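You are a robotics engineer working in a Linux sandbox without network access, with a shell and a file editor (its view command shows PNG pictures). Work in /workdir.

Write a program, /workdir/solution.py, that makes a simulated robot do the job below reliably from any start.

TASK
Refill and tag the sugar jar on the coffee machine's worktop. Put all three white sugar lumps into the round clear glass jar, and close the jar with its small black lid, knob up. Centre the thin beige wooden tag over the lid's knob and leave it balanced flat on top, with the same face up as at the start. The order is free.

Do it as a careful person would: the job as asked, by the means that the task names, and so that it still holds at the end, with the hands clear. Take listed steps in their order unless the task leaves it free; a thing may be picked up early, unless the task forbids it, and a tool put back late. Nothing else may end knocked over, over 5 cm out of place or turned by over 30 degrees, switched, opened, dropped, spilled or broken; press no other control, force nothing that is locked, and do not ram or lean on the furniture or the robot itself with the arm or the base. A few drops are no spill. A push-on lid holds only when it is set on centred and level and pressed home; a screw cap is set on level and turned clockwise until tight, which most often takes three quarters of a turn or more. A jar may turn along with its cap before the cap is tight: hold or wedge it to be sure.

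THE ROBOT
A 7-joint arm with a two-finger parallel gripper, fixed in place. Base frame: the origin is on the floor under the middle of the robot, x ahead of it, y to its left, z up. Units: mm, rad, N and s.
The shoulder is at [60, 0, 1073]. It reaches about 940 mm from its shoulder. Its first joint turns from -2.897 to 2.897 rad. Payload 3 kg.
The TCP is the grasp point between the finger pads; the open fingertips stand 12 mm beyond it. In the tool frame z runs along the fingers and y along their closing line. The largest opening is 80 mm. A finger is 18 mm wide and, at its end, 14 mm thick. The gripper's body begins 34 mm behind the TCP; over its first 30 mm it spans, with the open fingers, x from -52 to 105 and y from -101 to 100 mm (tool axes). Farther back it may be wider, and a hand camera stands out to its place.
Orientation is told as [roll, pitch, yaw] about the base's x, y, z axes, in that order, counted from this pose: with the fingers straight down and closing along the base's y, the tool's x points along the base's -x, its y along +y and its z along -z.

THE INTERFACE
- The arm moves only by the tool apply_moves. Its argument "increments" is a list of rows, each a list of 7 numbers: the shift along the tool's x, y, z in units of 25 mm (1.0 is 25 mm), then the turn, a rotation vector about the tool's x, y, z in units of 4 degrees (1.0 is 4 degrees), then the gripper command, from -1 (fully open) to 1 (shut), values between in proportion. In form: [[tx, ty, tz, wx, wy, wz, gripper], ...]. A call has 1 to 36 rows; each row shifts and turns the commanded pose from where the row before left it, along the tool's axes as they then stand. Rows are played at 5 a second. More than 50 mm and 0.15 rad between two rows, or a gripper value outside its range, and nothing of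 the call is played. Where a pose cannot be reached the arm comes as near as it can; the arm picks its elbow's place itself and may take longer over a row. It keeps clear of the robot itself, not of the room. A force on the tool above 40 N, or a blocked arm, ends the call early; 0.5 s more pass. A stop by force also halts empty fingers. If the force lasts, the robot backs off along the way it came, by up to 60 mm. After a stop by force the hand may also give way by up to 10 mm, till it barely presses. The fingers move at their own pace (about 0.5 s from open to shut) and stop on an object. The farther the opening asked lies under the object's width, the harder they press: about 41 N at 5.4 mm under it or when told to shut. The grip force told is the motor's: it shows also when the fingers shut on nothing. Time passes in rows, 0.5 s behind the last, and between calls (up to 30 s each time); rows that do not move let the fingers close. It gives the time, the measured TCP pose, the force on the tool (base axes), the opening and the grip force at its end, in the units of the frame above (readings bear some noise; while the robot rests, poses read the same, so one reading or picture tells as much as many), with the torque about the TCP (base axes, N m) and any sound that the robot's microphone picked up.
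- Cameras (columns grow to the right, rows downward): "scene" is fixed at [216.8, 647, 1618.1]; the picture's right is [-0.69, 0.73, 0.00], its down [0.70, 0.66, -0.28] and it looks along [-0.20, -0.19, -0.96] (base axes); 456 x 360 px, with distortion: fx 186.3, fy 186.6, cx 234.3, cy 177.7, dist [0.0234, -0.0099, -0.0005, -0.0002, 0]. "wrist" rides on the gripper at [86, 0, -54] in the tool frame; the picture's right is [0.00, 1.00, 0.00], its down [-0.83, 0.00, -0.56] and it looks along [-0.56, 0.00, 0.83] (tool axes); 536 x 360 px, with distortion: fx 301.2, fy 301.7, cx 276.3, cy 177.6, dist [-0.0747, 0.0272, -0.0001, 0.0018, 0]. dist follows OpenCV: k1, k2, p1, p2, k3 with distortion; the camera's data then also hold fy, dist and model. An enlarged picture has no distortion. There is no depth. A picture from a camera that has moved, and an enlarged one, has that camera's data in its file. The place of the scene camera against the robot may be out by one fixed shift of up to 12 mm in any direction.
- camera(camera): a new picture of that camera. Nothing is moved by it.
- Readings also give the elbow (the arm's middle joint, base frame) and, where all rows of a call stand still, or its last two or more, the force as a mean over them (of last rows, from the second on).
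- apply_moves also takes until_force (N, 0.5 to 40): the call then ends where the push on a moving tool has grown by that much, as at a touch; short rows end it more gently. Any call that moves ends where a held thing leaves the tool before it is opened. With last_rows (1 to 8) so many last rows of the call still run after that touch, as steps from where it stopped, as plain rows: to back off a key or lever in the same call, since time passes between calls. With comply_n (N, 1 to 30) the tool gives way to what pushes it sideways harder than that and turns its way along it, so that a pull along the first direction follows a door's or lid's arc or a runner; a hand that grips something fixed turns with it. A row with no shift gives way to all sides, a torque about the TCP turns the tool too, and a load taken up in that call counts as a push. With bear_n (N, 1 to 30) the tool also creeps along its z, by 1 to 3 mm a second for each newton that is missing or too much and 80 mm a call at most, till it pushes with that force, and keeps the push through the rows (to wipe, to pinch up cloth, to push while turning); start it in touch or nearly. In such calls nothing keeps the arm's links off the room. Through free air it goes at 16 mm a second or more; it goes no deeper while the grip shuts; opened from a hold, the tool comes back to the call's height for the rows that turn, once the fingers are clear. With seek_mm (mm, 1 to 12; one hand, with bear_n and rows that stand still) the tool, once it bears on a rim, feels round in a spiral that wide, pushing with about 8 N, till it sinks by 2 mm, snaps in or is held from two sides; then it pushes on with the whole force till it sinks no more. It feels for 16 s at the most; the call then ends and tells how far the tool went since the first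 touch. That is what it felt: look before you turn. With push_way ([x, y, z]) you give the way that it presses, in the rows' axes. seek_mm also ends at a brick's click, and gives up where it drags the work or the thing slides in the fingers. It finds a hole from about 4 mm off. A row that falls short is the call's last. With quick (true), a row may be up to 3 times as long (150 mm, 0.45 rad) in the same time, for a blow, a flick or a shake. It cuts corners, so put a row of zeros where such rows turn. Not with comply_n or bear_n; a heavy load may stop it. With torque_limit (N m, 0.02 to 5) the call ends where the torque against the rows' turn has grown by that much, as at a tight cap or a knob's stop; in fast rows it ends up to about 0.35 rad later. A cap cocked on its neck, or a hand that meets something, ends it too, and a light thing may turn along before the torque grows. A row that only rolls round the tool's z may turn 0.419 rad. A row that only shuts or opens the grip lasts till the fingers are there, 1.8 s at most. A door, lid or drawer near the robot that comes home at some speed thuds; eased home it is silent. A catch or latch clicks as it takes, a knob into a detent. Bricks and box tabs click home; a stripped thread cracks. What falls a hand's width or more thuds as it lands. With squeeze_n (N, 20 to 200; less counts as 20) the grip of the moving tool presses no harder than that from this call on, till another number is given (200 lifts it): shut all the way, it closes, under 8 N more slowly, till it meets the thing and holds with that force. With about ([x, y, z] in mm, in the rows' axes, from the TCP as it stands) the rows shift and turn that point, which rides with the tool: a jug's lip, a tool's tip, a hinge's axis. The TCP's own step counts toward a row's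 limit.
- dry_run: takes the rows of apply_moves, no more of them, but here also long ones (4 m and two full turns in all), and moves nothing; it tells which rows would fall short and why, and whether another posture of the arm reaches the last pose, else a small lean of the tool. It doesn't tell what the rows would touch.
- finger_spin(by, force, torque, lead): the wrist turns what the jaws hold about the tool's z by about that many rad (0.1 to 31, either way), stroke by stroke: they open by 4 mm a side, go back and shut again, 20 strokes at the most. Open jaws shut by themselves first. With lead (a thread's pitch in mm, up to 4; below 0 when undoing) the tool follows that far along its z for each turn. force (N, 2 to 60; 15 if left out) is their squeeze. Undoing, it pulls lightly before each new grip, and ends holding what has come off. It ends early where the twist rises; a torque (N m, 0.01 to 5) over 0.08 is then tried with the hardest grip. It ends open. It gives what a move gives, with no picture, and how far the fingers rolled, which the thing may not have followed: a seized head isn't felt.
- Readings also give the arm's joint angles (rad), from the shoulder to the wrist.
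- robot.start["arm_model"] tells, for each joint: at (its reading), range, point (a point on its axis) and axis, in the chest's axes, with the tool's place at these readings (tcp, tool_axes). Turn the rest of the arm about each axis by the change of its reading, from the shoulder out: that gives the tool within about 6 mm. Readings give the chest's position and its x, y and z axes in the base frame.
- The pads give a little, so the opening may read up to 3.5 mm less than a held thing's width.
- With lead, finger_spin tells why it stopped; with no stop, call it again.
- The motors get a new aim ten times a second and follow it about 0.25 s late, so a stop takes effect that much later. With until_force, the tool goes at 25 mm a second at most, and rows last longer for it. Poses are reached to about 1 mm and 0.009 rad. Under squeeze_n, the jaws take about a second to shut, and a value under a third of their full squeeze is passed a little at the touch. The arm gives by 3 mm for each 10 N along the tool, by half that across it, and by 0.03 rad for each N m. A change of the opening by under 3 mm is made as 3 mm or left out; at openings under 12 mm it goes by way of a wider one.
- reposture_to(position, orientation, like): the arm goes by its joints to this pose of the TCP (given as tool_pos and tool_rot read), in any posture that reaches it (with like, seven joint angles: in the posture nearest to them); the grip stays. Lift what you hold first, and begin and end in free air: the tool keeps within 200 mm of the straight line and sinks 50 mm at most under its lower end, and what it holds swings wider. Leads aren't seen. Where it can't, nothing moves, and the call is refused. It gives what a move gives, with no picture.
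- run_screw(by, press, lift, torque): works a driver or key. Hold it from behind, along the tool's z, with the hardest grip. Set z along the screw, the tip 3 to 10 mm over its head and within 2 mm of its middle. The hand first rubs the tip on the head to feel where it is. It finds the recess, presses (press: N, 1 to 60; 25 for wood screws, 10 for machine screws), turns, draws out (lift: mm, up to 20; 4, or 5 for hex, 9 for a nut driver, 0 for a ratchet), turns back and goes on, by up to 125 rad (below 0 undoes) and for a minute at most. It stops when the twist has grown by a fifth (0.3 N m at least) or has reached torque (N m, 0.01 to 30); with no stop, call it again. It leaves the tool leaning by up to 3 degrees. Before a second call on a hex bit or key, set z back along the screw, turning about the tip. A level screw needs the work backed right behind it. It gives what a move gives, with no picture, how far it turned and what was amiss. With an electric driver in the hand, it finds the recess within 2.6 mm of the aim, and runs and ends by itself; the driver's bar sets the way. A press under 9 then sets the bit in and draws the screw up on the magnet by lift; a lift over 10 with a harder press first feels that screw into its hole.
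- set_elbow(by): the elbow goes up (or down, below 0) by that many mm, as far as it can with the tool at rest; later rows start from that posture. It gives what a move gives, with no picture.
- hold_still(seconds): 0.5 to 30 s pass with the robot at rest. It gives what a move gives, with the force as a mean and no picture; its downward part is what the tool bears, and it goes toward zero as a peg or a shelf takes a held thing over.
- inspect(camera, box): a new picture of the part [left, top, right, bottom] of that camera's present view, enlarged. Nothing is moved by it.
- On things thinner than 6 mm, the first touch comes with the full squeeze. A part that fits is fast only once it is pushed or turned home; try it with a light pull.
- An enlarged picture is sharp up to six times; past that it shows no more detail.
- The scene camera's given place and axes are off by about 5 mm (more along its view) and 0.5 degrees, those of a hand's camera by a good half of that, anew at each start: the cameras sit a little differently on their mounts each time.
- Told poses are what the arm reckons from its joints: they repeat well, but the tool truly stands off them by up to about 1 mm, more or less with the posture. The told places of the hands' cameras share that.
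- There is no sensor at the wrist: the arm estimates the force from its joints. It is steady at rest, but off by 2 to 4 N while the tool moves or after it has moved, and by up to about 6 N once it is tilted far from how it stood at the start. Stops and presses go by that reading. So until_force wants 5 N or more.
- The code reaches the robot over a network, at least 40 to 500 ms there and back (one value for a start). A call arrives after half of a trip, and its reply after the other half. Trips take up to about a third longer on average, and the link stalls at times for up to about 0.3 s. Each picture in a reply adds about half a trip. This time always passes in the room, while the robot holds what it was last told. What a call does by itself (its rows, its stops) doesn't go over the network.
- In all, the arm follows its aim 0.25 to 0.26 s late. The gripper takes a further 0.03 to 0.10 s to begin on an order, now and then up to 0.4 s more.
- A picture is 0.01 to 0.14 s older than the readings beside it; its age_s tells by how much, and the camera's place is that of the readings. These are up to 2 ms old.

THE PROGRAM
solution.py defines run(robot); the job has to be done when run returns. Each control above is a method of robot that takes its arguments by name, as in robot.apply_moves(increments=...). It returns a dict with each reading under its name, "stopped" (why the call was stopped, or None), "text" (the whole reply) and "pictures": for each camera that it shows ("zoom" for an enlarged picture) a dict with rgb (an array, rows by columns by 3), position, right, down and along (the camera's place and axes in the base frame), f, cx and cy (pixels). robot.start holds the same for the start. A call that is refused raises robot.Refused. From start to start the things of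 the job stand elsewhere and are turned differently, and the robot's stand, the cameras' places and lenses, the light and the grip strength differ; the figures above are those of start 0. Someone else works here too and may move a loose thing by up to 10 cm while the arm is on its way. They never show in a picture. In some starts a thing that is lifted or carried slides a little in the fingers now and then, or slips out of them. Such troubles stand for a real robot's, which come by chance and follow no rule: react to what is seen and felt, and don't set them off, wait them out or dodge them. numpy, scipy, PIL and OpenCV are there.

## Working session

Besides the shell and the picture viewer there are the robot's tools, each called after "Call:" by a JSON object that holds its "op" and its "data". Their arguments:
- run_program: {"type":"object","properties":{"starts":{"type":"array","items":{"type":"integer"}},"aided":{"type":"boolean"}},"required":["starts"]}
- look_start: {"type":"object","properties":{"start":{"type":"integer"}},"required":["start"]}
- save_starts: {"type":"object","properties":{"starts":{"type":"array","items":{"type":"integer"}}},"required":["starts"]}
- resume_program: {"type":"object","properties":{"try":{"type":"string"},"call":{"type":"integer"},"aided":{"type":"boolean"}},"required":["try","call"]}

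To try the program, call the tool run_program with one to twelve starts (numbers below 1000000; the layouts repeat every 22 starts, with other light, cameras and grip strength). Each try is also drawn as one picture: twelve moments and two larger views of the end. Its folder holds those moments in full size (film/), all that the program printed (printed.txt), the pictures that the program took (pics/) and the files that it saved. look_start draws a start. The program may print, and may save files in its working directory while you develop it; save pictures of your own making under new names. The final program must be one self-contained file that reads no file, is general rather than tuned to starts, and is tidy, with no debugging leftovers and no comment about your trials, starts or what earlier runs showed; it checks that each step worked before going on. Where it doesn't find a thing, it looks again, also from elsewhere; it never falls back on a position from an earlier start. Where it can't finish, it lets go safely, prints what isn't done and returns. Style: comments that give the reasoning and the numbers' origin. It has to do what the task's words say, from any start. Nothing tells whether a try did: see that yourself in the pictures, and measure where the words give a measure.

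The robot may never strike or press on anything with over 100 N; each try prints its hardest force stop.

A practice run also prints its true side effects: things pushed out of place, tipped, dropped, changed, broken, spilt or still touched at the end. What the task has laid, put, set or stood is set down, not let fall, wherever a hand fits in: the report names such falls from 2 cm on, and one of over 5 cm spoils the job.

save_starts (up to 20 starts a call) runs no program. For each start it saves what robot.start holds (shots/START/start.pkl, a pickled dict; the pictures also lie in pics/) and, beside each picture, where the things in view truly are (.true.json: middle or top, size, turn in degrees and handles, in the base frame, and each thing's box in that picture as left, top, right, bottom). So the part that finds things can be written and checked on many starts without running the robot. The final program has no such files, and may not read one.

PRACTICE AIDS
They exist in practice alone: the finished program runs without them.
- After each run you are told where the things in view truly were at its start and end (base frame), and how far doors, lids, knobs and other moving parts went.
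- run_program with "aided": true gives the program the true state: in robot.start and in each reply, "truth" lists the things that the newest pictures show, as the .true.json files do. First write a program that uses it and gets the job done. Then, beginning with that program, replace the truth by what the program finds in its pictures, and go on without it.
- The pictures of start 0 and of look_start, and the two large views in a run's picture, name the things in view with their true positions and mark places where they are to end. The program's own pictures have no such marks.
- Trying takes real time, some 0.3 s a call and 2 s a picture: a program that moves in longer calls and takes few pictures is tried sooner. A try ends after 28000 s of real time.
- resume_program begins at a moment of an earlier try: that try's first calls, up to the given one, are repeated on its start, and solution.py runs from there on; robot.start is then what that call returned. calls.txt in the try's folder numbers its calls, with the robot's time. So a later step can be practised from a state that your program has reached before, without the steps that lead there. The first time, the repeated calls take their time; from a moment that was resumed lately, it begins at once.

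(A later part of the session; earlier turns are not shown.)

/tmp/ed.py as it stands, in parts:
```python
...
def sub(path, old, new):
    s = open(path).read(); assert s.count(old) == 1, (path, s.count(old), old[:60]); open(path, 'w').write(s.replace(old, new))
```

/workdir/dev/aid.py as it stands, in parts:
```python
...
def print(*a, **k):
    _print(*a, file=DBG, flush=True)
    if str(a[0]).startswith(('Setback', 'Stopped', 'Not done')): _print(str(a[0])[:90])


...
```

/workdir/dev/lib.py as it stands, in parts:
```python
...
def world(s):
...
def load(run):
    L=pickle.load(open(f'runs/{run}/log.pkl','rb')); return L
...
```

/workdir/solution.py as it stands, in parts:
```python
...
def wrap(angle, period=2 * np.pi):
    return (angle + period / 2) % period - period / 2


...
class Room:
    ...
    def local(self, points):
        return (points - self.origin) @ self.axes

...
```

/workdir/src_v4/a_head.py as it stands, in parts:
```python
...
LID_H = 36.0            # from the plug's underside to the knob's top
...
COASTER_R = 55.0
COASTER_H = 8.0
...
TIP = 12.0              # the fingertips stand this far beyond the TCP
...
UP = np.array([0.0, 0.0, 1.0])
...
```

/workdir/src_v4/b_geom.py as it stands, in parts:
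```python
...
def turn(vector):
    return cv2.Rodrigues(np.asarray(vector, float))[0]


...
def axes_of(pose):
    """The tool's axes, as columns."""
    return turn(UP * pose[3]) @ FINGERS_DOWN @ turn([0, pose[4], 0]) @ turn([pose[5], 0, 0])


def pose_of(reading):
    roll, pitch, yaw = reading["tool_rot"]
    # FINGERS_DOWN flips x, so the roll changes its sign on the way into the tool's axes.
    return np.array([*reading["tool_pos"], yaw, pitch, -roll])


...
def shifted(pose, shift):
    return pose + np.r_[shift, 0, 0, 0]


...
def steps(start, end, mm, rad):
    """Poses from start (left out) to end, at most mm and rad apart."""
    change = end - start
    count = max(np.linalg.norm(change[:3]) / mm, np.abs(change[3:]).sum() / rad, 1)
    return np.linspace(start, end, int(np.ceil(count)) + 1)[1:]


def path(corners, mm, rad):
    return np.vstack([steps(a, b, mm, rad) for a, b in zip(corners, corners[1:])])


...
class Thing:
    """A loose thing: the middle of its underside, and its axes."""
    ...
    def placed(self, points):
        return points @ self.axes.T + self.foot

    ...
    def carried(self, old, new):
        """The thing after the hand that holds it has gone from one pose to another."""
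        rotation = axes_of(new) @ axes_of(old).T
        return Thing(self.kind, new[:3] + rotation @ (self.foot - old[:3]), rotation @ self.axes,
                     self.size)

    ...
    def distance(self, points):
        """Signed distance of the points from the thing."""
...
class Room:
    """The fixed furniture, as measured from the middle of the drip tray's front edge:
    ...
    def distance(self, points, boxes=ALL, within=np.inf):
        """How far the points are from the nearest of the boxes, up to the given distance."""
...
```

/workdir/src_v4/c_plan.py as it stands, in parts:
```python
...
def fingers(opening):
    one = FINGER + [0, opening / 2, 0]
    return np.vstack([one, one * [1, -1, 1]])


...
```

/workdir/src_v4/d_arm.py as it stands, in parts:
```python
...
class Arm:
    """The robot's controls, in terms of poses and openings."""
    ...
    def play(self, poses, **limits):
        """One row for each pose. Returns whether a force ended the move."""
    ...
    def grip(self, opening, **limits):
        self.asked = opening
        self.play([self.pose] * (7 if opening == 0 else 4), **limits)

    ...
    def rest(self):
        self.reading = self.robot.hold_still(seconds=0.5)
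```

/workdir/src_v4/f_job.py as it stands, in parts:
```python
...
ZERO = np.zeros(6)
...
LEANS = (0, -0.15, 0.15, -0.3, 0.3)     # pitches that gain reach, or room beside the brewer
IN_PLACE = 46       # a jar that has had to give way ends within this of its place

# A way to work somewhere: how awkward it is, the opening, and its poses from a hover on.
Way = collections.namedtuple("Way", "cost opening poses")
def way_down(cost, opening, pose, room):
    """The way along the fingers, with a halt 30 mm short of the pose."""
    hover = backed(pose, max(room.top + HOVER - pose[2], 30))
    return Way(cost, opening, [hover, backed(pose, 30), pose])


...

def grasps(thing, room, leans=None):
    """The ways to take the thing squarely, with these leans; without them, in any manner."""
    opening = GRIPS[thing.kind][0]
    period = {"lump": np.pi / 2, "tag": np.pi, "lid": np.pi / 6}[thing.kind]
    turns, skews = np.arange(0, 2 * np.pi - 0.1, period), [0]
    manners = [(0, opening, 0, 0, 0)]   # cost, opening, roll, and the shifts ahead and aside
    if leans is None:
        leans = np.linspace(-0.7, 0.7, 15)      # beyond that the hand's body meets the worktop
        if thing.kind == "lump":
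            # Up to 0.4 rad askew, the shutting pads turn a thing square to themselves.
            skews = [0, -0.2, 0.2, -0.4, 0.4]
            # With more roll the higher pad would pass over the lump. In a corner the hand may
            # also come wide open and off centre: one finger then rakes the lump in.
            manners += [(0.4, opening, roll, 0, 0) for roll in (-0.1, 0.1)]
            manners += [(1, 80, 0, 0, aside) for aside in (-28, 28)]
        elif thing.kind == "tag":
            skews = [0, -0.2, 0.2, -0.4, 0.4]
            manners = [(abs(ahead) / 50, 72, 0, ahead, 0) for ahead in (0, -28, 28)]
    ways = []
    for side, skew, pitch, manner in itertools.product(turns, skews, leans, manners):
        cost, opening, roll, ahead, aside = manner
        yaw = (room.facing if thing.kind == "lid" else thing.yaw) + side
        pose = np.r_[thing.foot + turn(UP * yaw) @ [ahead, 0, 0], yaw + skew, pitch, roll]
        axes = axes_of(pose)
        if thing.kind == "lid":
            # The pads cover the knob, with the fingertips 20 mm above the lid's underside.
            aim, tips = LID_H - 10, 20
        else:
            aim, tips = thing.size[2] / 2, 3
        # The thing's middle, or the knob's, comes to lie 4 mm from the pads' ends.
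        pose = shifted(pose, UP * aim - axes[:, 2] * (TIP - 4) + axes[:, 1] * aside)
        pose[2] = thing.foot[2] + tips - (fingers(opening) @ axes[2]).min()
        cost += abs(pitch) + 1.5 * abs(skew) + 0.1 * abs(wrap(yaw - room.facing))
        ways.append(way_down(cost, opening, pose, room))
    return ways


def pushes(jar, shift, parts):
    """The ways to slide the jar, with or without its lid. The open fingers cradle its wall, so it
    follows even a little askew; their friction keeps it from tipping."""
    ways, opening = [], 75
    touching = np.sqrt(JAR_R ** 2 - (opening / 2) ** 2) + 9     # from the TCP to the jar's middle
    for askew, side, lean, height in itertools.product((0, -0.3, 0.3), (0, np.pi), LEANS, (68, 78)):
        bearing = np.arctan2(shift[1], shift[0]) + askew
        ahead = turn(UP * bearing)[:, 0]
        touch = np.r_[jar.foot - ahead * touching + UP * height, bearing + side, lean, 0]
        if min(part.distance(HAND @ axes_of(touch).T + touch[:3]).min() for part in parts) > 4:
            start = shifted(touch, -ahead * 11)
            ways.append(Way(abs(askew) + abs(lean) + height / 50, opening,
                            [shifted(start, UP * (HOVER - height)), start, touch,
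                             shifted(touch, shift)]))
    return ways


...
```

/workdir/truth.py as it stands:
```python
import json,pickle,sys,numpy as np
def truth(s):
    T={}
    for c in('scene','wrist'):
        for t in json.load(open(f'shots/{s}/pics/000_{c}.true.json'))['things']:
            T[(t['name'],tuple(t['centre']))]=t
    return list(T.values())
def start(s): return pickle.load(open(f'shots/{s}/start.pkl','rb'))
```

```bash
cd /workdir && cat dev/t31.py; python3 - <<'E'
import pickle
L=pickle.load(open('runs/015_start65/log.pkl','rb'))
print(len(L)); 
for k in (27,28,34,35,36): print(k,L[k]['tag'])
print(L[34]['truth'])
E
grep -n "stop:" runs/015_start65/dbg.txt | cut -c1-170; sed -n 3p runs/015_start62/dbg.txt; grep confirm runs/015_start62/dbg.txt | head -3
```

```text
import sys; A=sys.argv[1:]; sys.argv=sys.argv[:1]
exec(open('dev/lib.py').read())
L=load(A[0]); ims=[]
for k in map(int,A[1:]):
    l=L[k]; v=mkview(l,l['mount']); im=v.picture['rgb'].copy()
    im=cv2.resize(np.uint8(255*(im/255.)**.7),None,fx=1.3,fy=1.3)
    if l['held']:
        h=Thing(*l['held']).carried(ZERO,v.pose)
        for p in v.project(h.placed(h.corners())): cv2.circle(im,tuple(((p+.5)*1.3).astype(int)),2,(0,255,0),-1)
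    cv2.putText(im,str(k),(5,20),0,.7,(255,255,0),2); ims.append(im)
while len(ims)%2: ims.append(ims[0]*0)
cv2.imwrite('/tmp/o.png',np.vstack([np.hstack(ims[i:i+2]) for i in range(0,len(ims),2)])[...,::-1])
39
27 take/fetch/place_tag/persist
28 take/fetch/place_tag/persist
34 bring/set_on_jar/place_tag/persist
35 set_on_jar/place_tag/persist
36 place_tag/persist
[{'name': 'sugar lump', 'centre': [298.0, 625.0, 927.0], 'size': [16.0, 16.0, 12.0], 'yaw': 85.0, 'tilt': 0, 'foot_top_z': [921.0, 933.0]}, {'name': 'sugar lump jar', 'centre': [301.0, 628.0, 962.0], 'size': [100.0, 100.0, 95.0], 'yaw': -3.0, 'tilt': 0, 'foot_top_z': [915.0, 1010.0]}, {'name': 'sugar lump', 'centre': [281.0, 644.0, 927.0], 'size': [16.0, 16.0, 12.0], 'yaw': -161.0, 'tilt': 0, 'foot_top_z': [921.0, 933.0]}, {'name': 'sugar lump', 'centre': [308.0, 647.0, 929.0], 'size': [16.0, 16.0, 12.0], 'yaw': 168.0, 'tilt': 90, 'foot_top_z': [921.0, 937.0]}, {'name': 'sugar jar lid', 'centre': [302.0, 629.0, 1022.0], 'size': [74.0, 74.0, 36.0], 'yaw': -68.0, 'tilt': 0, 'foot_top_z': [1004.0, 1040.0]}, {'name': 'wooden jar tag', 'centre': [302.0, 629.0, 1068.0], 'size': [85.0, 48.0, 4.0], 'yaw': 180.0, 'tilt': 0, 'foot_top_z': [1065.0, 1070.0]}, {'name': 'brew button', 'centre': [418.0, 517.0, 1114.0], 'handles': [[416.0, 515.0, 1114.0]], 'moves': 'slides', 'axis': [0.71, 0.71, 0.0], 'now': -0.0, 'shut_open': [0.0, 3.0]}, {'name': 'brewer pod lid', 'centre': [475.0, 546.0, 1190.0], 'handles': [[422.0, 493.0, 1186.0]], 'moves': 'turns', 'axis': [-0.71, 0.71, 0.0], 'pivot': [522.0, 593.0, 1194.0], 'now': -0.0, 'shut_open': [0.0, 85.0]}, {'name': 'pod coffee brewer', 'centre': [537.0, 608.0, 1043.0], 'size': [136.0, 320.0, 257.0], 'yaw': -45.0, 'tilt': 0, 'foot_top_z': [915.0, 1172.0]}, {'name': 'brewer water tank',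 'centre': [607.0, 677.0, 1033.0], 'size': [112.0, 112.0, 200.0], 'yaw': -45.0, 'tilt': 0, 'foot_top_z': [933.0, 1133.0]}, {'name': 'pod coffee brewer cord', 'centre': [591.0, 868.0, 951.0], 'corners': [[602.0, 917.0, 977.0], [601.0, 917.0, 955.0], [590.0, 754.0, 925.0], [590.0, 754.0, 925.0]], 'top_z': 1055.0}, {'name': 'pod coffee brewer plug', 'centre': [610.0, 921.0, 1085.0], 'size': [36.0, 40.0, 43.0], 'yaw': -45.0, 'tilt': 90, 'foot_top_z': [1065.0, 1105.0]}]
49:  [144] stop: stopped in row 12: the force on the tool changed by as much as was ask [301.3, 628.4, 1037.5] w 17.3 []
56:  [170] stop: stopped in row 5: the force on the tool changed by as much as was aske [513.0, 378.8, 927.7] w 62.1 []
57:  [172] stop: stopped in row 19: the held thing left the tool; the commanded pose is [463.2, 329.0, 1061.0] w 24.0 ['heard: thud']
64:  [202] stop: stopped in row 5: the force on the tool changed by as much as was aske [462.1, 329.6, 927.6] w 62.1 []
75:  [214] stop: stopped in row 11: the force on the tool changed by as much as was ask [302.2, 628.5, 1052.7] w 47.0 []
[18|5|28s] find_room: [459.5 530.2 915.2] -44.95 mount [ 2.5 37.9 91.9] [0.22, -0.02, -0.06]
[22|6|49s] confirm: lump[ -60.1 -146.6   -0. ] y-9 t0.0 s1.00 err[ 0.4 -0.1  0.2] truetilt 0
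[28|7|58s] confirm: lump[ -60.  -146.7   -0. ] y-9 t0.0 s1.00 err[ 0.4 -0.1  0.2] truetilt 0
[50|10|93s] confirm: lump[  96.1 -167.8   -0. ] y-16 t0.0 s1.00
```

```bash
cd /workdir && cat dev/lib.py; cat > dev/t36.py <<'E'
import sys; sys.argv=sys.argv[:1]
exec(open('dev/lib.py').read())
import glob,os
KIND = {'sugar lump': 'lump', 'sugar lump jar': 'jar', 'wooden jar tag': 'tag', 'sugar jar lid': 'lid'}
for d in sorted(glob.glob('runs/01[345]*')):
    L=pickle.load(open(d+'/log.pkl','rb')); out=[]; last=None
    for l in L:
        if not l['held']: last=None; continue
        pose=pose_of(l['rd']); h=Thing(*l['held']).carried(ZERO,pose)
        c=h.placed(np.array([0,0,{'lump':h.size[2]/2 if h.size is not None else 0,'lid':18,'tag':2}[h.kind]]))
        T=[np.array(t['centre']) for t in l['truth'] if KIND.get(t['name'])==h.kind]
        if not T: continue
        t=min(T,key=lambda p:np.linalg.norm(p-c))
        if np.linalg.norm(t-c)>20: continue
        if last!=h.kind: out.append('|'+h.kind)
        last=h.kind
        out.append('%.1f'%(t-c+UP*(l['room'][0][2]-915))[2])
    print(os.path.basename(d),'top %.1f'%L[-1]['room'][0][2],' '.join(out))
E
python3 dev/t36.py
```

```text
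import sys,time,pickle,glob; sys.path.insert(0,'dev'); sys.path.insert(0,'.')
from truth import *
exec(''.join(open(f).read() for f in sorted(glob.glob('src/*.py'))))
np.set_printoptions(precision=2,suppress=True,linewidth=200)
KIND={'sugar lump':'lump','sugar lump jar':'jar','wooden jar tag':'tag','sugar jar lid':'lid'}
def tthings(T):
    T=T['things'] if isinstance(T,dict) else T
    return [Thing(KIND[t['name']],[*t['centre'][:2],t['foot_top_z'][0]],turn(UP*np.radians(t['yaw']))) for t in T if t['name'] in KIND]
def world(s):
    T=[]
    for k in (s%22,s%22+22):
        try:
            for n in tthings(truth(k)):
                if not any(o.kind==n.kind and o.apart(n)<4 for o in T): T.append(n)
        except FileNotFoundError: pass
    lid=[t for t in T if t.kind=='lid'][0]
    room=Room(np.r_[lid.foot[:2],915]+lid.axes@[-260,0,0],lid.yaw)
    return room,T+[Thing('coaster',[*lid.foot[:2],915])]
def load(run):
    L=pickle.load(open(f'runs/{run}/log.pkl','rb')); return L
def mkview(l,mount=None): return View(l['pic'],pose_of(l['rd']),l['rd']['gripper_width'],l['mount'] if mount is None else mount)
def lroom(l): return Room(*l['room'])
def mkview(l,mount=None): return View(l['pic'],pose_of(l['rd']),l['rd']['gripper_width'],mount)
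def recal(L):
    S=[l for l in L if 'find_room' in l['tag'] and 'look_round' in l['tag']]
    V=[mkview(l) for l in S]; room=lroom(L[-1]); room.origin[2]=915
    m,room.origin[2]=calibrate(V,room); room,_=find_grille(V,room,90,np.arange(-.03,.03,.003),.5); return m,room,V
def nearest(l,t):
    c=[x for x in tthings(l['truth']) if x.kind==t.kind]; return min(c,key=lambda x:x.apart(t)) if c else None
013_start6 top 915.4 |lump -0.2 0.3 |lump -0.1 0.6 |lump -1.1 -1.7 |lid -0.9 -1.1 |tag -3.5 -12.8 |tag 0.0 -8.3 -8.1 -7.5 -8.0
014_start28 top 914.5 |lump -0.3 0.0 |lump 0.1 0.6 0.3 |lump -0.6 -0.2 |lump 0.0 -0.5 |lid -0.3 -0.2 |tag 0.9 -0.3 -0.4
014_start6 top 915.3 |lump -0.3 -2.1 |lump -0.7 -1.4 |lump -1.6 -1.6 |lid 0.8 -2.5 0.3 |tag -0.1 |tag -0.1 -0.2 0.0
015_start46 top 915.0 |lump 0.1 0.2 |lump -0.5 -1.2 |lump -1.6 -2.3 |lid -2.1 0.6 |tag -0.1 0.5 -0.2
015_start49 top 915.5 |lump 1.2 1.3 |lump -0.1 0.3 |lump -0.6 -0.2 |lid -1.0 -0.2 |tag -2.8 |tag 0.1 0.0 -0.1
015_start51 top 915.0 |lump 0.2 0.5 |lump 0.6 0.4 |lump 0.6 0.0 |lid -0.4 0.1 |tag -0.0 -0.9 -0.7
015_start52 top 915.5 |lump -3.0 -2.7 |lump 0.1 -0.1 |lump -2.1 -2.2 |lid -1.8 -1.8 |tag -0.2 -1.0 -0.4
015_start55 top 916.1 |lump 0.1 -0.4 |lump -1.2 -1.4 |lid -1.3 -0.5
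015_start56 top 915.0 |lump -0.4 -0.1 |lump -1.7 -2.0 |lump -0.0 -0.2 |lid 0.4 -0.3 |tag -0.1 -0.7 -0.7
015_start57 top 916.0 |lump 0.7 0.4 |lump 0.3 0.2 |lump 0.4 0.6 |lid -0.1 0.6 |tag -0.3 0.1 -0.4
015_start58 top 915.0 |lump 0.2 -0.6 |lump -0.4 0.3 |lump 0.2 -0.0 |lid -0.4 -0.5 |tag -13.6 |tag -0.3 -0.7 -0.5
015_start59 top 915.6 |lump 0.8 0.6 |lump -0.1 -0.4 |lump 0.1 -0.2 |lid 0.4 -0.2 |tag 0.3 0.1 -0.4
015_start62 top 915.2 |lump -1.5 -1.3 |lump -1.6 -1.7 |lid -0.2 -0.4 |tag 0.6 -0.2 -0.5
015_start63 top 915.4 |lump 0.6 0.5 |lump -0.2 -0.5 |lump 0.4 0.1 |lid 0.4 0.2 |tag -0.2 -0.2 0.8 -0.0
015_start65 top 915.9 |lump -2.5 -2.8 |lump -2.4 -2.7 |lump -2.4 -2.1 |lid 0.2 0.1 |tag 0.4 -0.4 -0.7
```

```bash
cd /workdir && grep -n "stop:\|take: tag" runs/015_start63/dbg.txt | cut -c1-170; cp solution.py /tmp/solution_dev.py; cat > /tmp/exp.py <<'E'

def run(robot):
    arm = Arm(robot); arm.asked = 62
    arm.rest(); base = arm.pose.copy(); print('touch', base[:3], arm.reading['ft_force'])
    for dz in (-1, 0, 1, 1.5, 2, 2.5, 3, 3.5):
        try:
            arm.play(list(steps(arm.pose, shifted(base, UP*dz), 2, .1))); arm.rest()
            z = arm.pose[2]-base[2]; f = arm.reading['ft_force']
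            arm.grip(0, squeeze_n=20); w0 = arm.opening
            arm.play(list(steps(arm.pose, shifted(base, UP*(dz+8)), 2, .1))); arm.reading = robot.hold_still(seconds=3)
            w1 = arm.opening
            r = robot.inspect(camera='wrist', box=[168, 130, 368, 290])
            t = [x for x in r['truth'] if 'tag' in x['name']]
            print(dz, 'z %.2f' % z, f, 'w', w0, w1, 'tcp', arm.pose[2], t and (t[0]['centre'], t[0]['foot_top_z'], t[0]['tilt']))
            arm.play(list(steps(arm.pose, shifted(base, UP*dz), 2, .1)) if w1 > 40 else [arm.pose])
        except Trouble as e: print(dz, e)
        arm.grip(62)
E
cat src/a_head.py src/b_geom.py src/d_arm.py /tmp/exp.py > solution.py
```

```text
51:  [150] stop: stopped in row 12: the force on the tool changed by as much as was ask [321.7, 707.9, 1037.2] w 17.2 []
58:  [178] stop: stopped in row 5: the force on the tool changed by as much as was aske [484.7, 389.1, 927.2] w 62.1 []
59:[180|31|301s] take: tag w 47.1
73:  [196] stop: stopped in row 12: the force on the tool changed by as much as was ask [321.2, 707.2, 1052.1] w 47.1 []
```

Call:
{"op": "resume_program", "data": {"try": "015_start63", "call": 178, "aided": true}}

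```text
start 63: the program ran to its end; ended at 382 s after 58 calls; force stops 1, the hardest at 40 N; side effects: none; picture: runs/016_start63/film.png
truly, at the start (base frame, mm): sugar lump middle [389.0, 421.0, 921.0], turned -136.0 degrees; sugar lump jar middle [322.0, 708.0, 962.0], turned -93.0 degrees; sugar lump middle [396.0, 496.0, 921.0], turned -33.0 degrees; sugar lump middle [298.0, 482.0, 921.0], turned -50.0 degrees; sugar jar lid middle [643.0, 346.0, 941.0], turned -45.0 degrees; wooden jar tag middle [485.0, 389.0, 917.0], turned -7.0 degrees
truly, at the end (base frame, mm): sugar lump middle [295.0, 704.0, 929.0], turned -26.0 degrees; sugar lump jar middle [322.0, 708.0, 962.0], turned -92.0 degrees; sugar jar lid middle [322.0, 708.0, 1022.0], turned -45.0 degrees; wooden jar tag middle [483.0, 395.0, 917.0], turned -7.0 degrees; cork coaster middle [643.0, 346.0, 919.0], turned -45.0 degrees; brew button middle [453.0, 552.0, 1114.0], slid to -0.0 (shut 0.0, open 3.0); pod coffee brewer middle [573.0, 643.0, 1043.0], turned -45.0 degrees; brewer pod lid middle [510.0, 581.0, 1190.0], turned to -0.0 degrees (shut 0.0, open 85.0); brewer water tank middle [642.0, 713.0, 1033.0], turned -45.0 degrees; water pitcher middle [856.0, 540.0, 1100.0], turned -25.0 degrees
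truly, parts that move: brew button slides from 0 (shut) to 3 (open) mm: -0 at the start, -0 to -0 on the way, -0 at the end; brewer pod lid turns from 0 (shut) to 85 (open) degrees: -0 at the start, -0 to -0 on the way, -0 at the end; coffee corner cupboard left door turns from 0 (shut) to 100 (open) degrees: 0 at the start, 0 to 0 on the way, 0 at the end; coffee corner cupboard right door turns from 0 (shut) to 100 (open) degrees: 0 at the start, 0 to 0 on the way, 0 at the end
touch [485.  389.1 927.2] [0.1, 0.7, 0.7]
-1 z -0.10 [0.2, 0.9, 3.2] w 47.1 47.1 tcp 932.9 ([485.0, 389.0, 923.0], [921.0, 925.0], 0)
0 z 0.10 [-0.6, 0.0, 2.4] w 47.1 47.1 tcp 934.3 ([485.0, 390.0, 924.0], [922.0, 926.0], 0)
1 z 0.30 [-0.2, 0.1, 0.6] w 47.1 47.1 tcp 935.9 ([483.0, 390.0, 925.0], [923.0, 928.0], 0)
1.5 z 1.60 [-2.1, 0.4, 1.9] w 47.1 47.1 tcp 936.4 ([483.0, 389.0, 925.0], [922.0, 927.0], 1)
2 z 1.90 [-0.2, -0.4, 0.6] w 47.1 47.1 tcp 936.2 ([482.0, 390.0, 925.0], [922.0, 927.0], 1)
2.5 the arm stopped in row 3: the held thing left the tool; the commanded pose is now the measured one
3 the arm stopped in row 1: the force on the tool passed its limit at 40 N (the readings are from after the stop); the commanded pose is now the measured one
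3.5 z 4.00 [-0.7, -0.6, -0.1] w 0.0 0.0 tcp 938.1 ([483.0, 395.0, 917.0], [915.0, 919.0], 0)
```

```bash
cd /workdir && cp /tmp/solution_dev.py solution.py && cat > dev/t37.py <<'E'
import sys; sys.argv=sys.argv[:1]
exec(open('dev/lib.py').read())
for s in range(22):
    room,T=world(s)
    j=[t for t in T if t.kind=='jar'][0]; g=[t for t in T if t.kind=='tag'][0]
    a,b,c=room.local(g.foot)[:2],np.array([260,0]),room.local(j.foot)[:2]
    k=np.clip((c-a)@(b-a)/((b-a)@(b-a)),0,1)
    print(s,'jar',c.round(),'tag',a.round(),'yaw %.0f'%np.degrees(wrap(g.yaw-room.yaw,np.pi)),'jar off line %.0f'%np.linalg.norm(a+k*(b-a)-c),'dist tag-jar %.0f'%np.linalg.norm(a-c))
E
python3 dev/t37.py
```

```text
0 jar [-229.   17.] tag [139. -94.] yaw -60 jar off line 385 dist tag-jar 385
1 jar [-180.  -82.] tag [102. -75.] yaw -49 jar off line 282 dist tag-jar 282
2 jar [-201.  -75.] tag [ 149. -150.] yaw 8 jar off line 358 dist tag-jar 358
3 jar [-113.  -96.] tag [ 214. -141.] yaw 45 jar off line 330 dist tag-jar 330
4 jar [-181. -139.] tag [ 242. -103.] yaw 17 jar off line 424 dist tag-jar 424
5 jar [-196. -122.] tag [140. -30.] yaw -1 jar off line 348 dist tag-jar 348
6 jar [-173.  100.] tag [ 86. -65.] yaw 24 jar off line 307 dist tag-jar 307
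7 jar [-191.  -86.] tag [ 217. -163.] yaw -19 jar off line 415 dist tag-jar 415
8 jar [-155.   32.] tag [129. -83.] yaw 75 jar off line 306 dist tag-jar 306
9 jar [-246.   15.] tag [ 211. -112.] yaw -32 jar off line 474 dist tag-jar 474
10 jar [-176.  -96.] tag [ 208. -145.] yaw -10 jar off line 387 dist tag-jar 387
11 jar [ -12. -128.] tag [ 204. -128.] yaw -47 jar off line 216 dist tag-jar 216
12 jar [-209. -141.] tag [141. -18.] yaw 51 jar off line 371 dist tag-jar 371
13 jar [-153.  -79.] tag [ 158. -154.] yaw -18 jar off line 320 dist tag-jar 320
14 jar [-243. -122.] tag [133. -88.] yaw 29 jar off line 378 dist tag-jar 378
15 jar [-177.    6.] tag [ 138. -128.] yaw 86 jar off line 342 dist tag-jar 342
16 jar [-234.  -44.] tag [ 207. -139.] yaw 80 jar off line 451 dist tag-jar 451
17 jar [-233. -107.] tag [148. -25.] yaw 81 jar off line 390 dist tag-jar 390
18 jar [-193.  -79.] tag [  42. -101.] yaw -3 jar off line 235 dist tag-jar 235
19 jar [-223.   28.] tag [119. -82.] yaw 38 jar off line 359 dist tag-jar 359
20 jar [-178. -147.] tag [ 194. -158.] yaw 28 jar off line 373 dist tag-jar 373
21 jar [-181.    7.] tag [145. -19.] yaw 71 jar off line 327 dist tag-jar 327
```

```bash
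cd /workdir && python3 dev/t31.py 015_start65 29 32 34 35 && python3 - <<'E'
import pickle
L=pickle.load(open('/workdir/runs/015_start65/log.pkl','rb'))
for k in range(26,39): print(k,L[k]['tag'],L[k]['call'])
E
```

```text
26 close_jar/persist 149
27 take/fetch/place_tag/persist 153
28 take/fetch/place_tag/persist 163
29 look_round/survey/persist 177
30 look_round/survey/persist 180
31 look_round/survey/persist 183
32 take/fetch/place_tag/persist 187
33 take/fetch/place_tag/persist 193
34 bring/set_on_jar/place_tag/persist 207
35 set_on_jar/place_tag/persist 213
36 place_tag/persist 216
37 place_tag/persist 221
38 look_round/place_tag/persist 224
```

View /tmp/o.png

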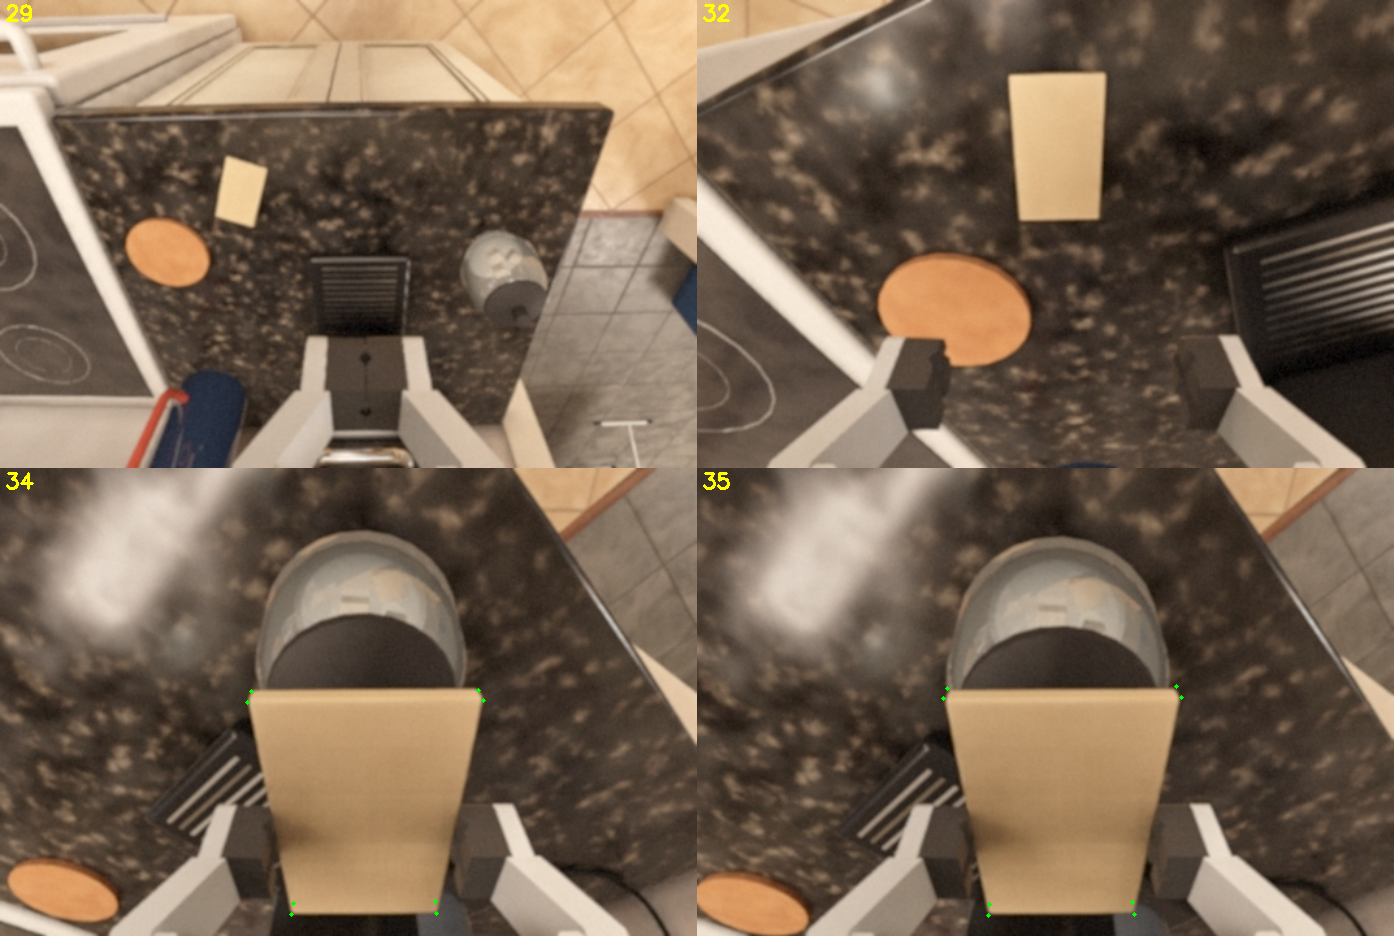

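```bash
cd /workdir && cp -r src src_v5_before_perch && cat /tmp/ed.py && cat dev/sim.py && cat dev/mc.py
```

```text
import re
def sub(path, old, new):
    s = open(path).read(); assert s.count(old) == 1, (path, s.count(old), old[:60]); open(path, 'w').write(s.replace(old, new))
# kinematic dry run of the whole job with true places instead of pictures
exec(open('dev/lib.py').read())
class R: pass
def dry(s,move=None,verbose=False):
    room,T=world(s); r=R(); r.start=start(s); j=Job(r); j.room=room; arm=j.arm; log=[]
    if move: move(room,T)
    W=list(T); j.things=list(T)
    def jump(corners):
        tr=j.chain.follow(arm.joints,path([arm.pose,*corners],20,.15))
        if tr is None: raise Trouble('SIM joints')
        p=corners[-1]
        arm.reading=dict(arm.reading,**{'joint angles':tr[-1],'tool_pos':p[:3],'tool_rot':[-p[5],p[4],wrap(p[3])]})
    arm.sweep=lambda c,mm=0: jump(c); arm.rest=lambda: None; j.look=lambda: None
    def feel(p,force=7,mm=3):
        if force in (10,6): p=shifted(p,UP*8)
        if force==15:
            log.append(f'PUSH {room.local(j.the("jar").foot)[:2].round()}')
        jump([arm.near(p)]); return force in (10,6)
    arm.feel=feel
    def grip(o,**k):
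        arm.asked=o; arm.reading=dict(arm.reading,gripper_width=o if o else {30:15,80:15,36:17,62:47,72:47}[round(arm.opening)])
    arm.grip=grip
    j.take_stock=lambda v: None; j.confirm=lambda t,v: (setattr(t,'score',1),t)[1]; j.mind_jar=lambda v: None; j.measure_jar=lambda v: True; j.check_jar=lambda v: None; j.measure_held=lambda v: None
    ap=j.approach
    def approach(pl):
        w=ap(pl); p=w.poses[-1]; sl=len(w.poses)>3 and w.opening!=75
        log.append(f"{'>' if j.held else {30:'L',80:'RAKE',36:'lid',62:'tag',75:'push',72:'TAG'}[w.opening]}{'/'*int(sl)}{np.degrees([wrap(p[3]-room.facing),p[4],p[5]]).round().astype(int).tolist()}".replace(' ','').replace(',0]',']')); return w
    def reposture(like):
        q=j.chain.follow(np.array(like),[arm.pose]); log.append('RE' if q else 'REFAIL')
        if q: arm.reading=dict(arm.reading,**{'joint angles':q[0]})
    arm.reposture=reposture
    j.approach=approach
    pd=j.put_down
    def put_down():
        h=j.held; g=arm.grip; log.append('draw')
        def gr(o,**k):
            t=h.carried(ZERO,arm.pose); t.foot[2]=room.top; t.axes=turn(UP*t.yaw); j.things.append(t); g(o)
        arm.grip=gr
        try: pd()
        finally: arm.grip=g
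    j.put_down=put_down
    t0=time.time(); n=len(j.look_round(LOOKOUTS)); ok=True
    try: j.fill_jar(); j.put_jar_back(); j.close_jar(); j.place_tag(); log.append('end h %.0f'%room.local(arm.pose[:3])[2])
    except Trouble as e: log.append('FAIL '+str(e)); ok=False
    if verbose or not ok: print(s,n,' '.join(log),f'{time.time()-t0:.0f}s',flush=True)
    return ok,j
if __name__=='__main__':
    for s in [int(x) for x in sys.argv[1:]] or range(22): dry(s,verbose=True)
import sys; A=sys.argv[1:]; sys.argv=sys.argv[:1]; __name__='x'
exec(open('dev/sim.py').read())
def rim(t):
    if t.kind=='jar': return t.placed(circle(JAR_R,2))
    if t.kind=='lid': return t.placed(circle(LID_R,2))
    x,y,_=t.size/2; return t.placed(box_skin((-x,x),(-y,y),(2,2.1),8))
def free(room,t,T,gap):
    p=rim(t)
    return room.inset(p).min()>(gap-5) and room.distance(p).min()>gap and all(o.distance(p).min()>gap and t.distance(o.foot+UP*2)>0 for o in T)
def scenario(s,mode,kind,rng):
    """displace one thing; lumps are gone when lid or tag are concerned"""
    def move(room,T):
        jar=[t for t in T if t.kind=='jar'][0]
        if kind in('lid','tag'): T[:]=[t for t in T if t.kind!='lump']
        c=[t for t in T if t.kind==kind]; t=c[rng.integers(len(c))]; T.remove(t)
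        if kind=='lump' and s==6: T[:]=[t for t in T if t.kind!='lump']
        for _ in range(999):
            a=turn(UP*rng.uniform(0,7))[:,0]
            if mode=='moved': n=t.changed(a*rng.uniform(40,100)); gap=10
            else: n=Thing(kind,jar.foot+a*rng.uniform(55,150),turn(UP*rng.uniform(0,7))); gap=1
            n.foot[2]=room.top
            if free(room,n,T,gap): break
        else: n=t
        T.append(n); move.info=f'{kind} at {room.local(n.foot)[:2].round()} yaw {np.degrees(wrap(n.yaw-room.yaw,np.pi)):.0f} jar {room.local(jar.foot)[:2].round()} base {room.local(np.array([60,0,915.]))[:2].round()}'
    return move
if A:
  for case in A[2:]:
    mode,kind=case.split(':'); bad=n=0; t0=time.time()
    for k in range(int(A[1])):
        s=k%22
        if s==6 and kind=='jar': continue
        mv=scenario(s,mode,kind,np.random.default_rng(k))
        if A[0]=='direct': Job.plan_push=lambda *a: (_ for _ in ()).throw(Trouble('needs room'))
        import io,contextlib; f=io.StringIO()
        with contextlib.redirect_stdout(f): ok,j=dry(s,mv,verbose=True)
        n+=1; bad+=not ok
        if not ok or 'PUSH' in f.getvalue() or 'draw' in f.getvalue(): print('  ',k,mv.info,'|',f.getvalue().strip()[-90:],flush=True)
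    print(case,bad,'of',n,f'{time.time()-t0:.0f}s',flush=True)
```

```bash
cd /workdir && cat > /tmp/e1.py <<'E'
exec(open('/tmp/ed.py').read())
F='src/f_job.py'
sub(F,'''IN_PLACE = 46       # a jar that has had to give way ends within this of its place
''','''IN_PLACE = 46       # a jar that has had to give way ends within this of its place
PERCH = COASTER_R - 8   # a tag whose middle is this far out on the coaster still lies firmly
''')
sub(F,'''def grasps(thing, room, leans=None):
''','''def raised(tag, room):
    """Whether the tag lies flat on something that lets the fingers reach past it."""
    return tag.foot[2] > room.top + COASTER_H - 2 and tag.tilt < 0.06


def grasps(thing, room, leans=None):
''')
sub(F,'''    manners = [(0, opening, 0, 0, 0)]   # cost, opening, roll, and the shifts ahead and aside
    if leans is None:
''','''    manners = [(0, opening, 0, 0, 0)]   # cost, opening, roll, and the shifts ahead and aside
    aim, tips = thing.size[2] / 2 if thing.size is not None else 0, 3
    if leans is None:
''') if 0 else None
old=open(F).read()
a=old.index("    manners = [(0, opening, 0, 0, 0)]"); b=old.index("def pushes(")
new='''    manners = [(0, opening, 0, 0, 0)]   # cost, opening, roll, and the shifts ahead and aside
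    # The heights, above its underside, of the part to take and of the fingertips.
    aim, tips = (LID_H - 10, 20) if thing.kind == "lid" else (thing.size[2] / 2, 3)
    if leans is None:
        leans = np.linspace(-0.7, 0.7, 15)      # beyond that the hand's body meets the worktop
        if thing.kind == "lump":
            # Up to 0.4 rad askew, the shutting pads turn a thing square to themselves.
            skews = [0, -0.2, 0.2, -0.4, 0.4]
            # With more roll the higher pad would pass over the lump. In a corner the hand may
            # also come wide open and off centre: one finger then rakes the lump in.
            manners += [(0.4, opening, roll, 0, 0) for roll in (-0.1, 0.1)]
            manners += [(1, 80, 0, 0, aside) for aside in (-28, 28)]
        elif thing.kind == "tag":
            skews = [0, -0.2, 0.2, -0.4, 0.4]
            manners = [(abs(ahead) / 50, 72, 0, ahead, 0) for ahead in (0, -28, 28)]
    elif thing.kind == "tag" and raised(thing, room):
        # Past the coaster's edge. Shifted ahead, the hand keeps the whole tag in its picture.
        tips = -5
        manners = [(ahead / 20, opening, 0, ahead, 0) for ahead in (0, 13, 17, 22)]
    ways = []
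    for side, skew, pitch, manner in itertools.product(turns, skews, leans, manners):
        cost, opening, roll, ahead, aside = manner
        yaw = (room.facing if thing.kind == "lid" else thing.yaw) + side
        pose = np.r_[thing.foot + turn(UP * yaw) @ [ahead, 0, 0], yaw + skew, pitch, roll]
        axes = axes_of(pose)
        # The part to take comes to lie 4 mm from the pads' ends, or as near that as can be.
        pose = shifted(pose, UP * aim - axes[:, 2] * (TIP - 4) + axes[:, 1] * aside)
        pose[2] = thing.foot[2] + tips - (fingers(opening) @ axes[2]).min()
        cost += abs(pitch) + 1.5 * abs(skew) + 0.1 * abs(wrap(yaw - room.facing))
        ways.append(way_down(cost, opening, pose, room))
    return ways


'''
open(F,'w').write(old[:a]+new+old[b:])
E
python3 /tmp/e1.py; grep -n "def settable" -A14 src/f_job.py | head -20; python3 - <<'E'
import sys; sys.argv=sys.argv[:1]
import os; os.chdir('/workdir')
exec(open('dev/lib.py').read())
room=Room([0,0,0],0); c=Thing('coaster',[260,0,0]); t=Thing('tag',[260,47,8],turn(UP*np.pi/2))
for w in grasps(t,room,[0,-.15,.15,-.3,.3]):
    p=w.poses[-1]
    if abs(wrap(p[3]-np.pi/2))<.1:
        print(p.round(2), [round(c.distance(fingers(o)@axes_of(p).T+p[:3]).min(),1) for o in (62,47)])
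E
```

```text
382:    def settable(self, thing, lean, things):
383-        """Whether the thing, taken with this lean, can be set on the jar. The arm will stand
384-        differently by then, so 5 mm of height are kept in hand."""
385-        grasp = shifted(grasps(thing, self.room, [lean])[0].poses[-1], UP * 5)
386-        return self.plan_seat(thing.carried(grasp, ZERO), things) is not None
387-
388-    def plan_grasp(self, thing, things):
389-        if thing.kind == "lump":
390-            return self.plan(grasps(thing, self.room), things, [thing])
391-        for lean in LEANS:
392-            plan = self.plan(grasps(thing, self.room, [lean]), things, [thing])
393-            if plan and self.settable(thing, lean, things):
394-                return plan
395-        return None
396-
[260.    47.    15.     1.57   0.     0.  ] [np.float64(-3.0), np.float64(-3.0)]
[260.    60.    15.     1.57   0.     0.  ] [np.float64(4.7), np.float64(1.2)]
[260.    64.    15.     1.57   0.     0.  ] [np.float64(8.1), np.float64(4.8)]
[260.    69.    15.     1.57   0.     0.  ] [np.float64(12.5), np.float64(9.4)]
[260.    45.8   16.21   1.57  -0.15   0.  ] [np.float64(-3.0), np.float64(-3.9)]
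[260.    58.8   16.21   1.57  -0.15   0.  ] [np.float64(4.6), np.float64(1.3)]
[260.    62.8   16.21   1.57  -0.15   0.  ] [np.float64(8.0), np.float64(4.7)]
[260.    67.8   16.21   1.57  -0.15   0.  ] [np.float64(12.4), np.float64(9.3)]
[260.    48.2   16.21   1.57   0.15   0.  ] [np.float64(-2.3), np.float64(-3.2)]
[260.    61.2   16.21   1.57   0.15   0.  ] [np.float64(4.3), np.float64(0.7)]
[260.    65.2   16.21   1.57   0.15   0.  ] [np.float64(7.7), np.float64(4.4)]
[260.    70.2   16.21   1.57   0.15   0.  ] [np.float64(12.1), np.float64(9.0)]
[260.    44.64  17.12   1.57  -0.3    0.  ] [np.float64(-3.0), np.float64(-3.2)]
[260.    57.64  17.12   1.57  -0.3    0.  ] [np.float64(4.6), np.float64(1.2)]
[260.    61.64  17.12   1.57  -0.3    0.  ] [np.float64(8.0), np.float64(4.7)]
[260.    66.64  17.12   1.57  -0.3    0.  ] [np.float64(12.4), np.float64(9.3)]
[260.    49.36  17.12   1.57   0.3    0.  ] [np.float64(-1.5), np.float64(-1.5)]
[260.    62.36  17.12   1.57   0.3    0.  ] [np.float64(4.0), np.float64(0.5)]
[260.    66.36  17.12   1.57   0.3    0.  ] [np.float64(7.5), np.float64(4.1)]
[260.    71.36  17.12   1.57   0.3    0.  ] [np.float64(11.8), np.float64(8.7)]
```

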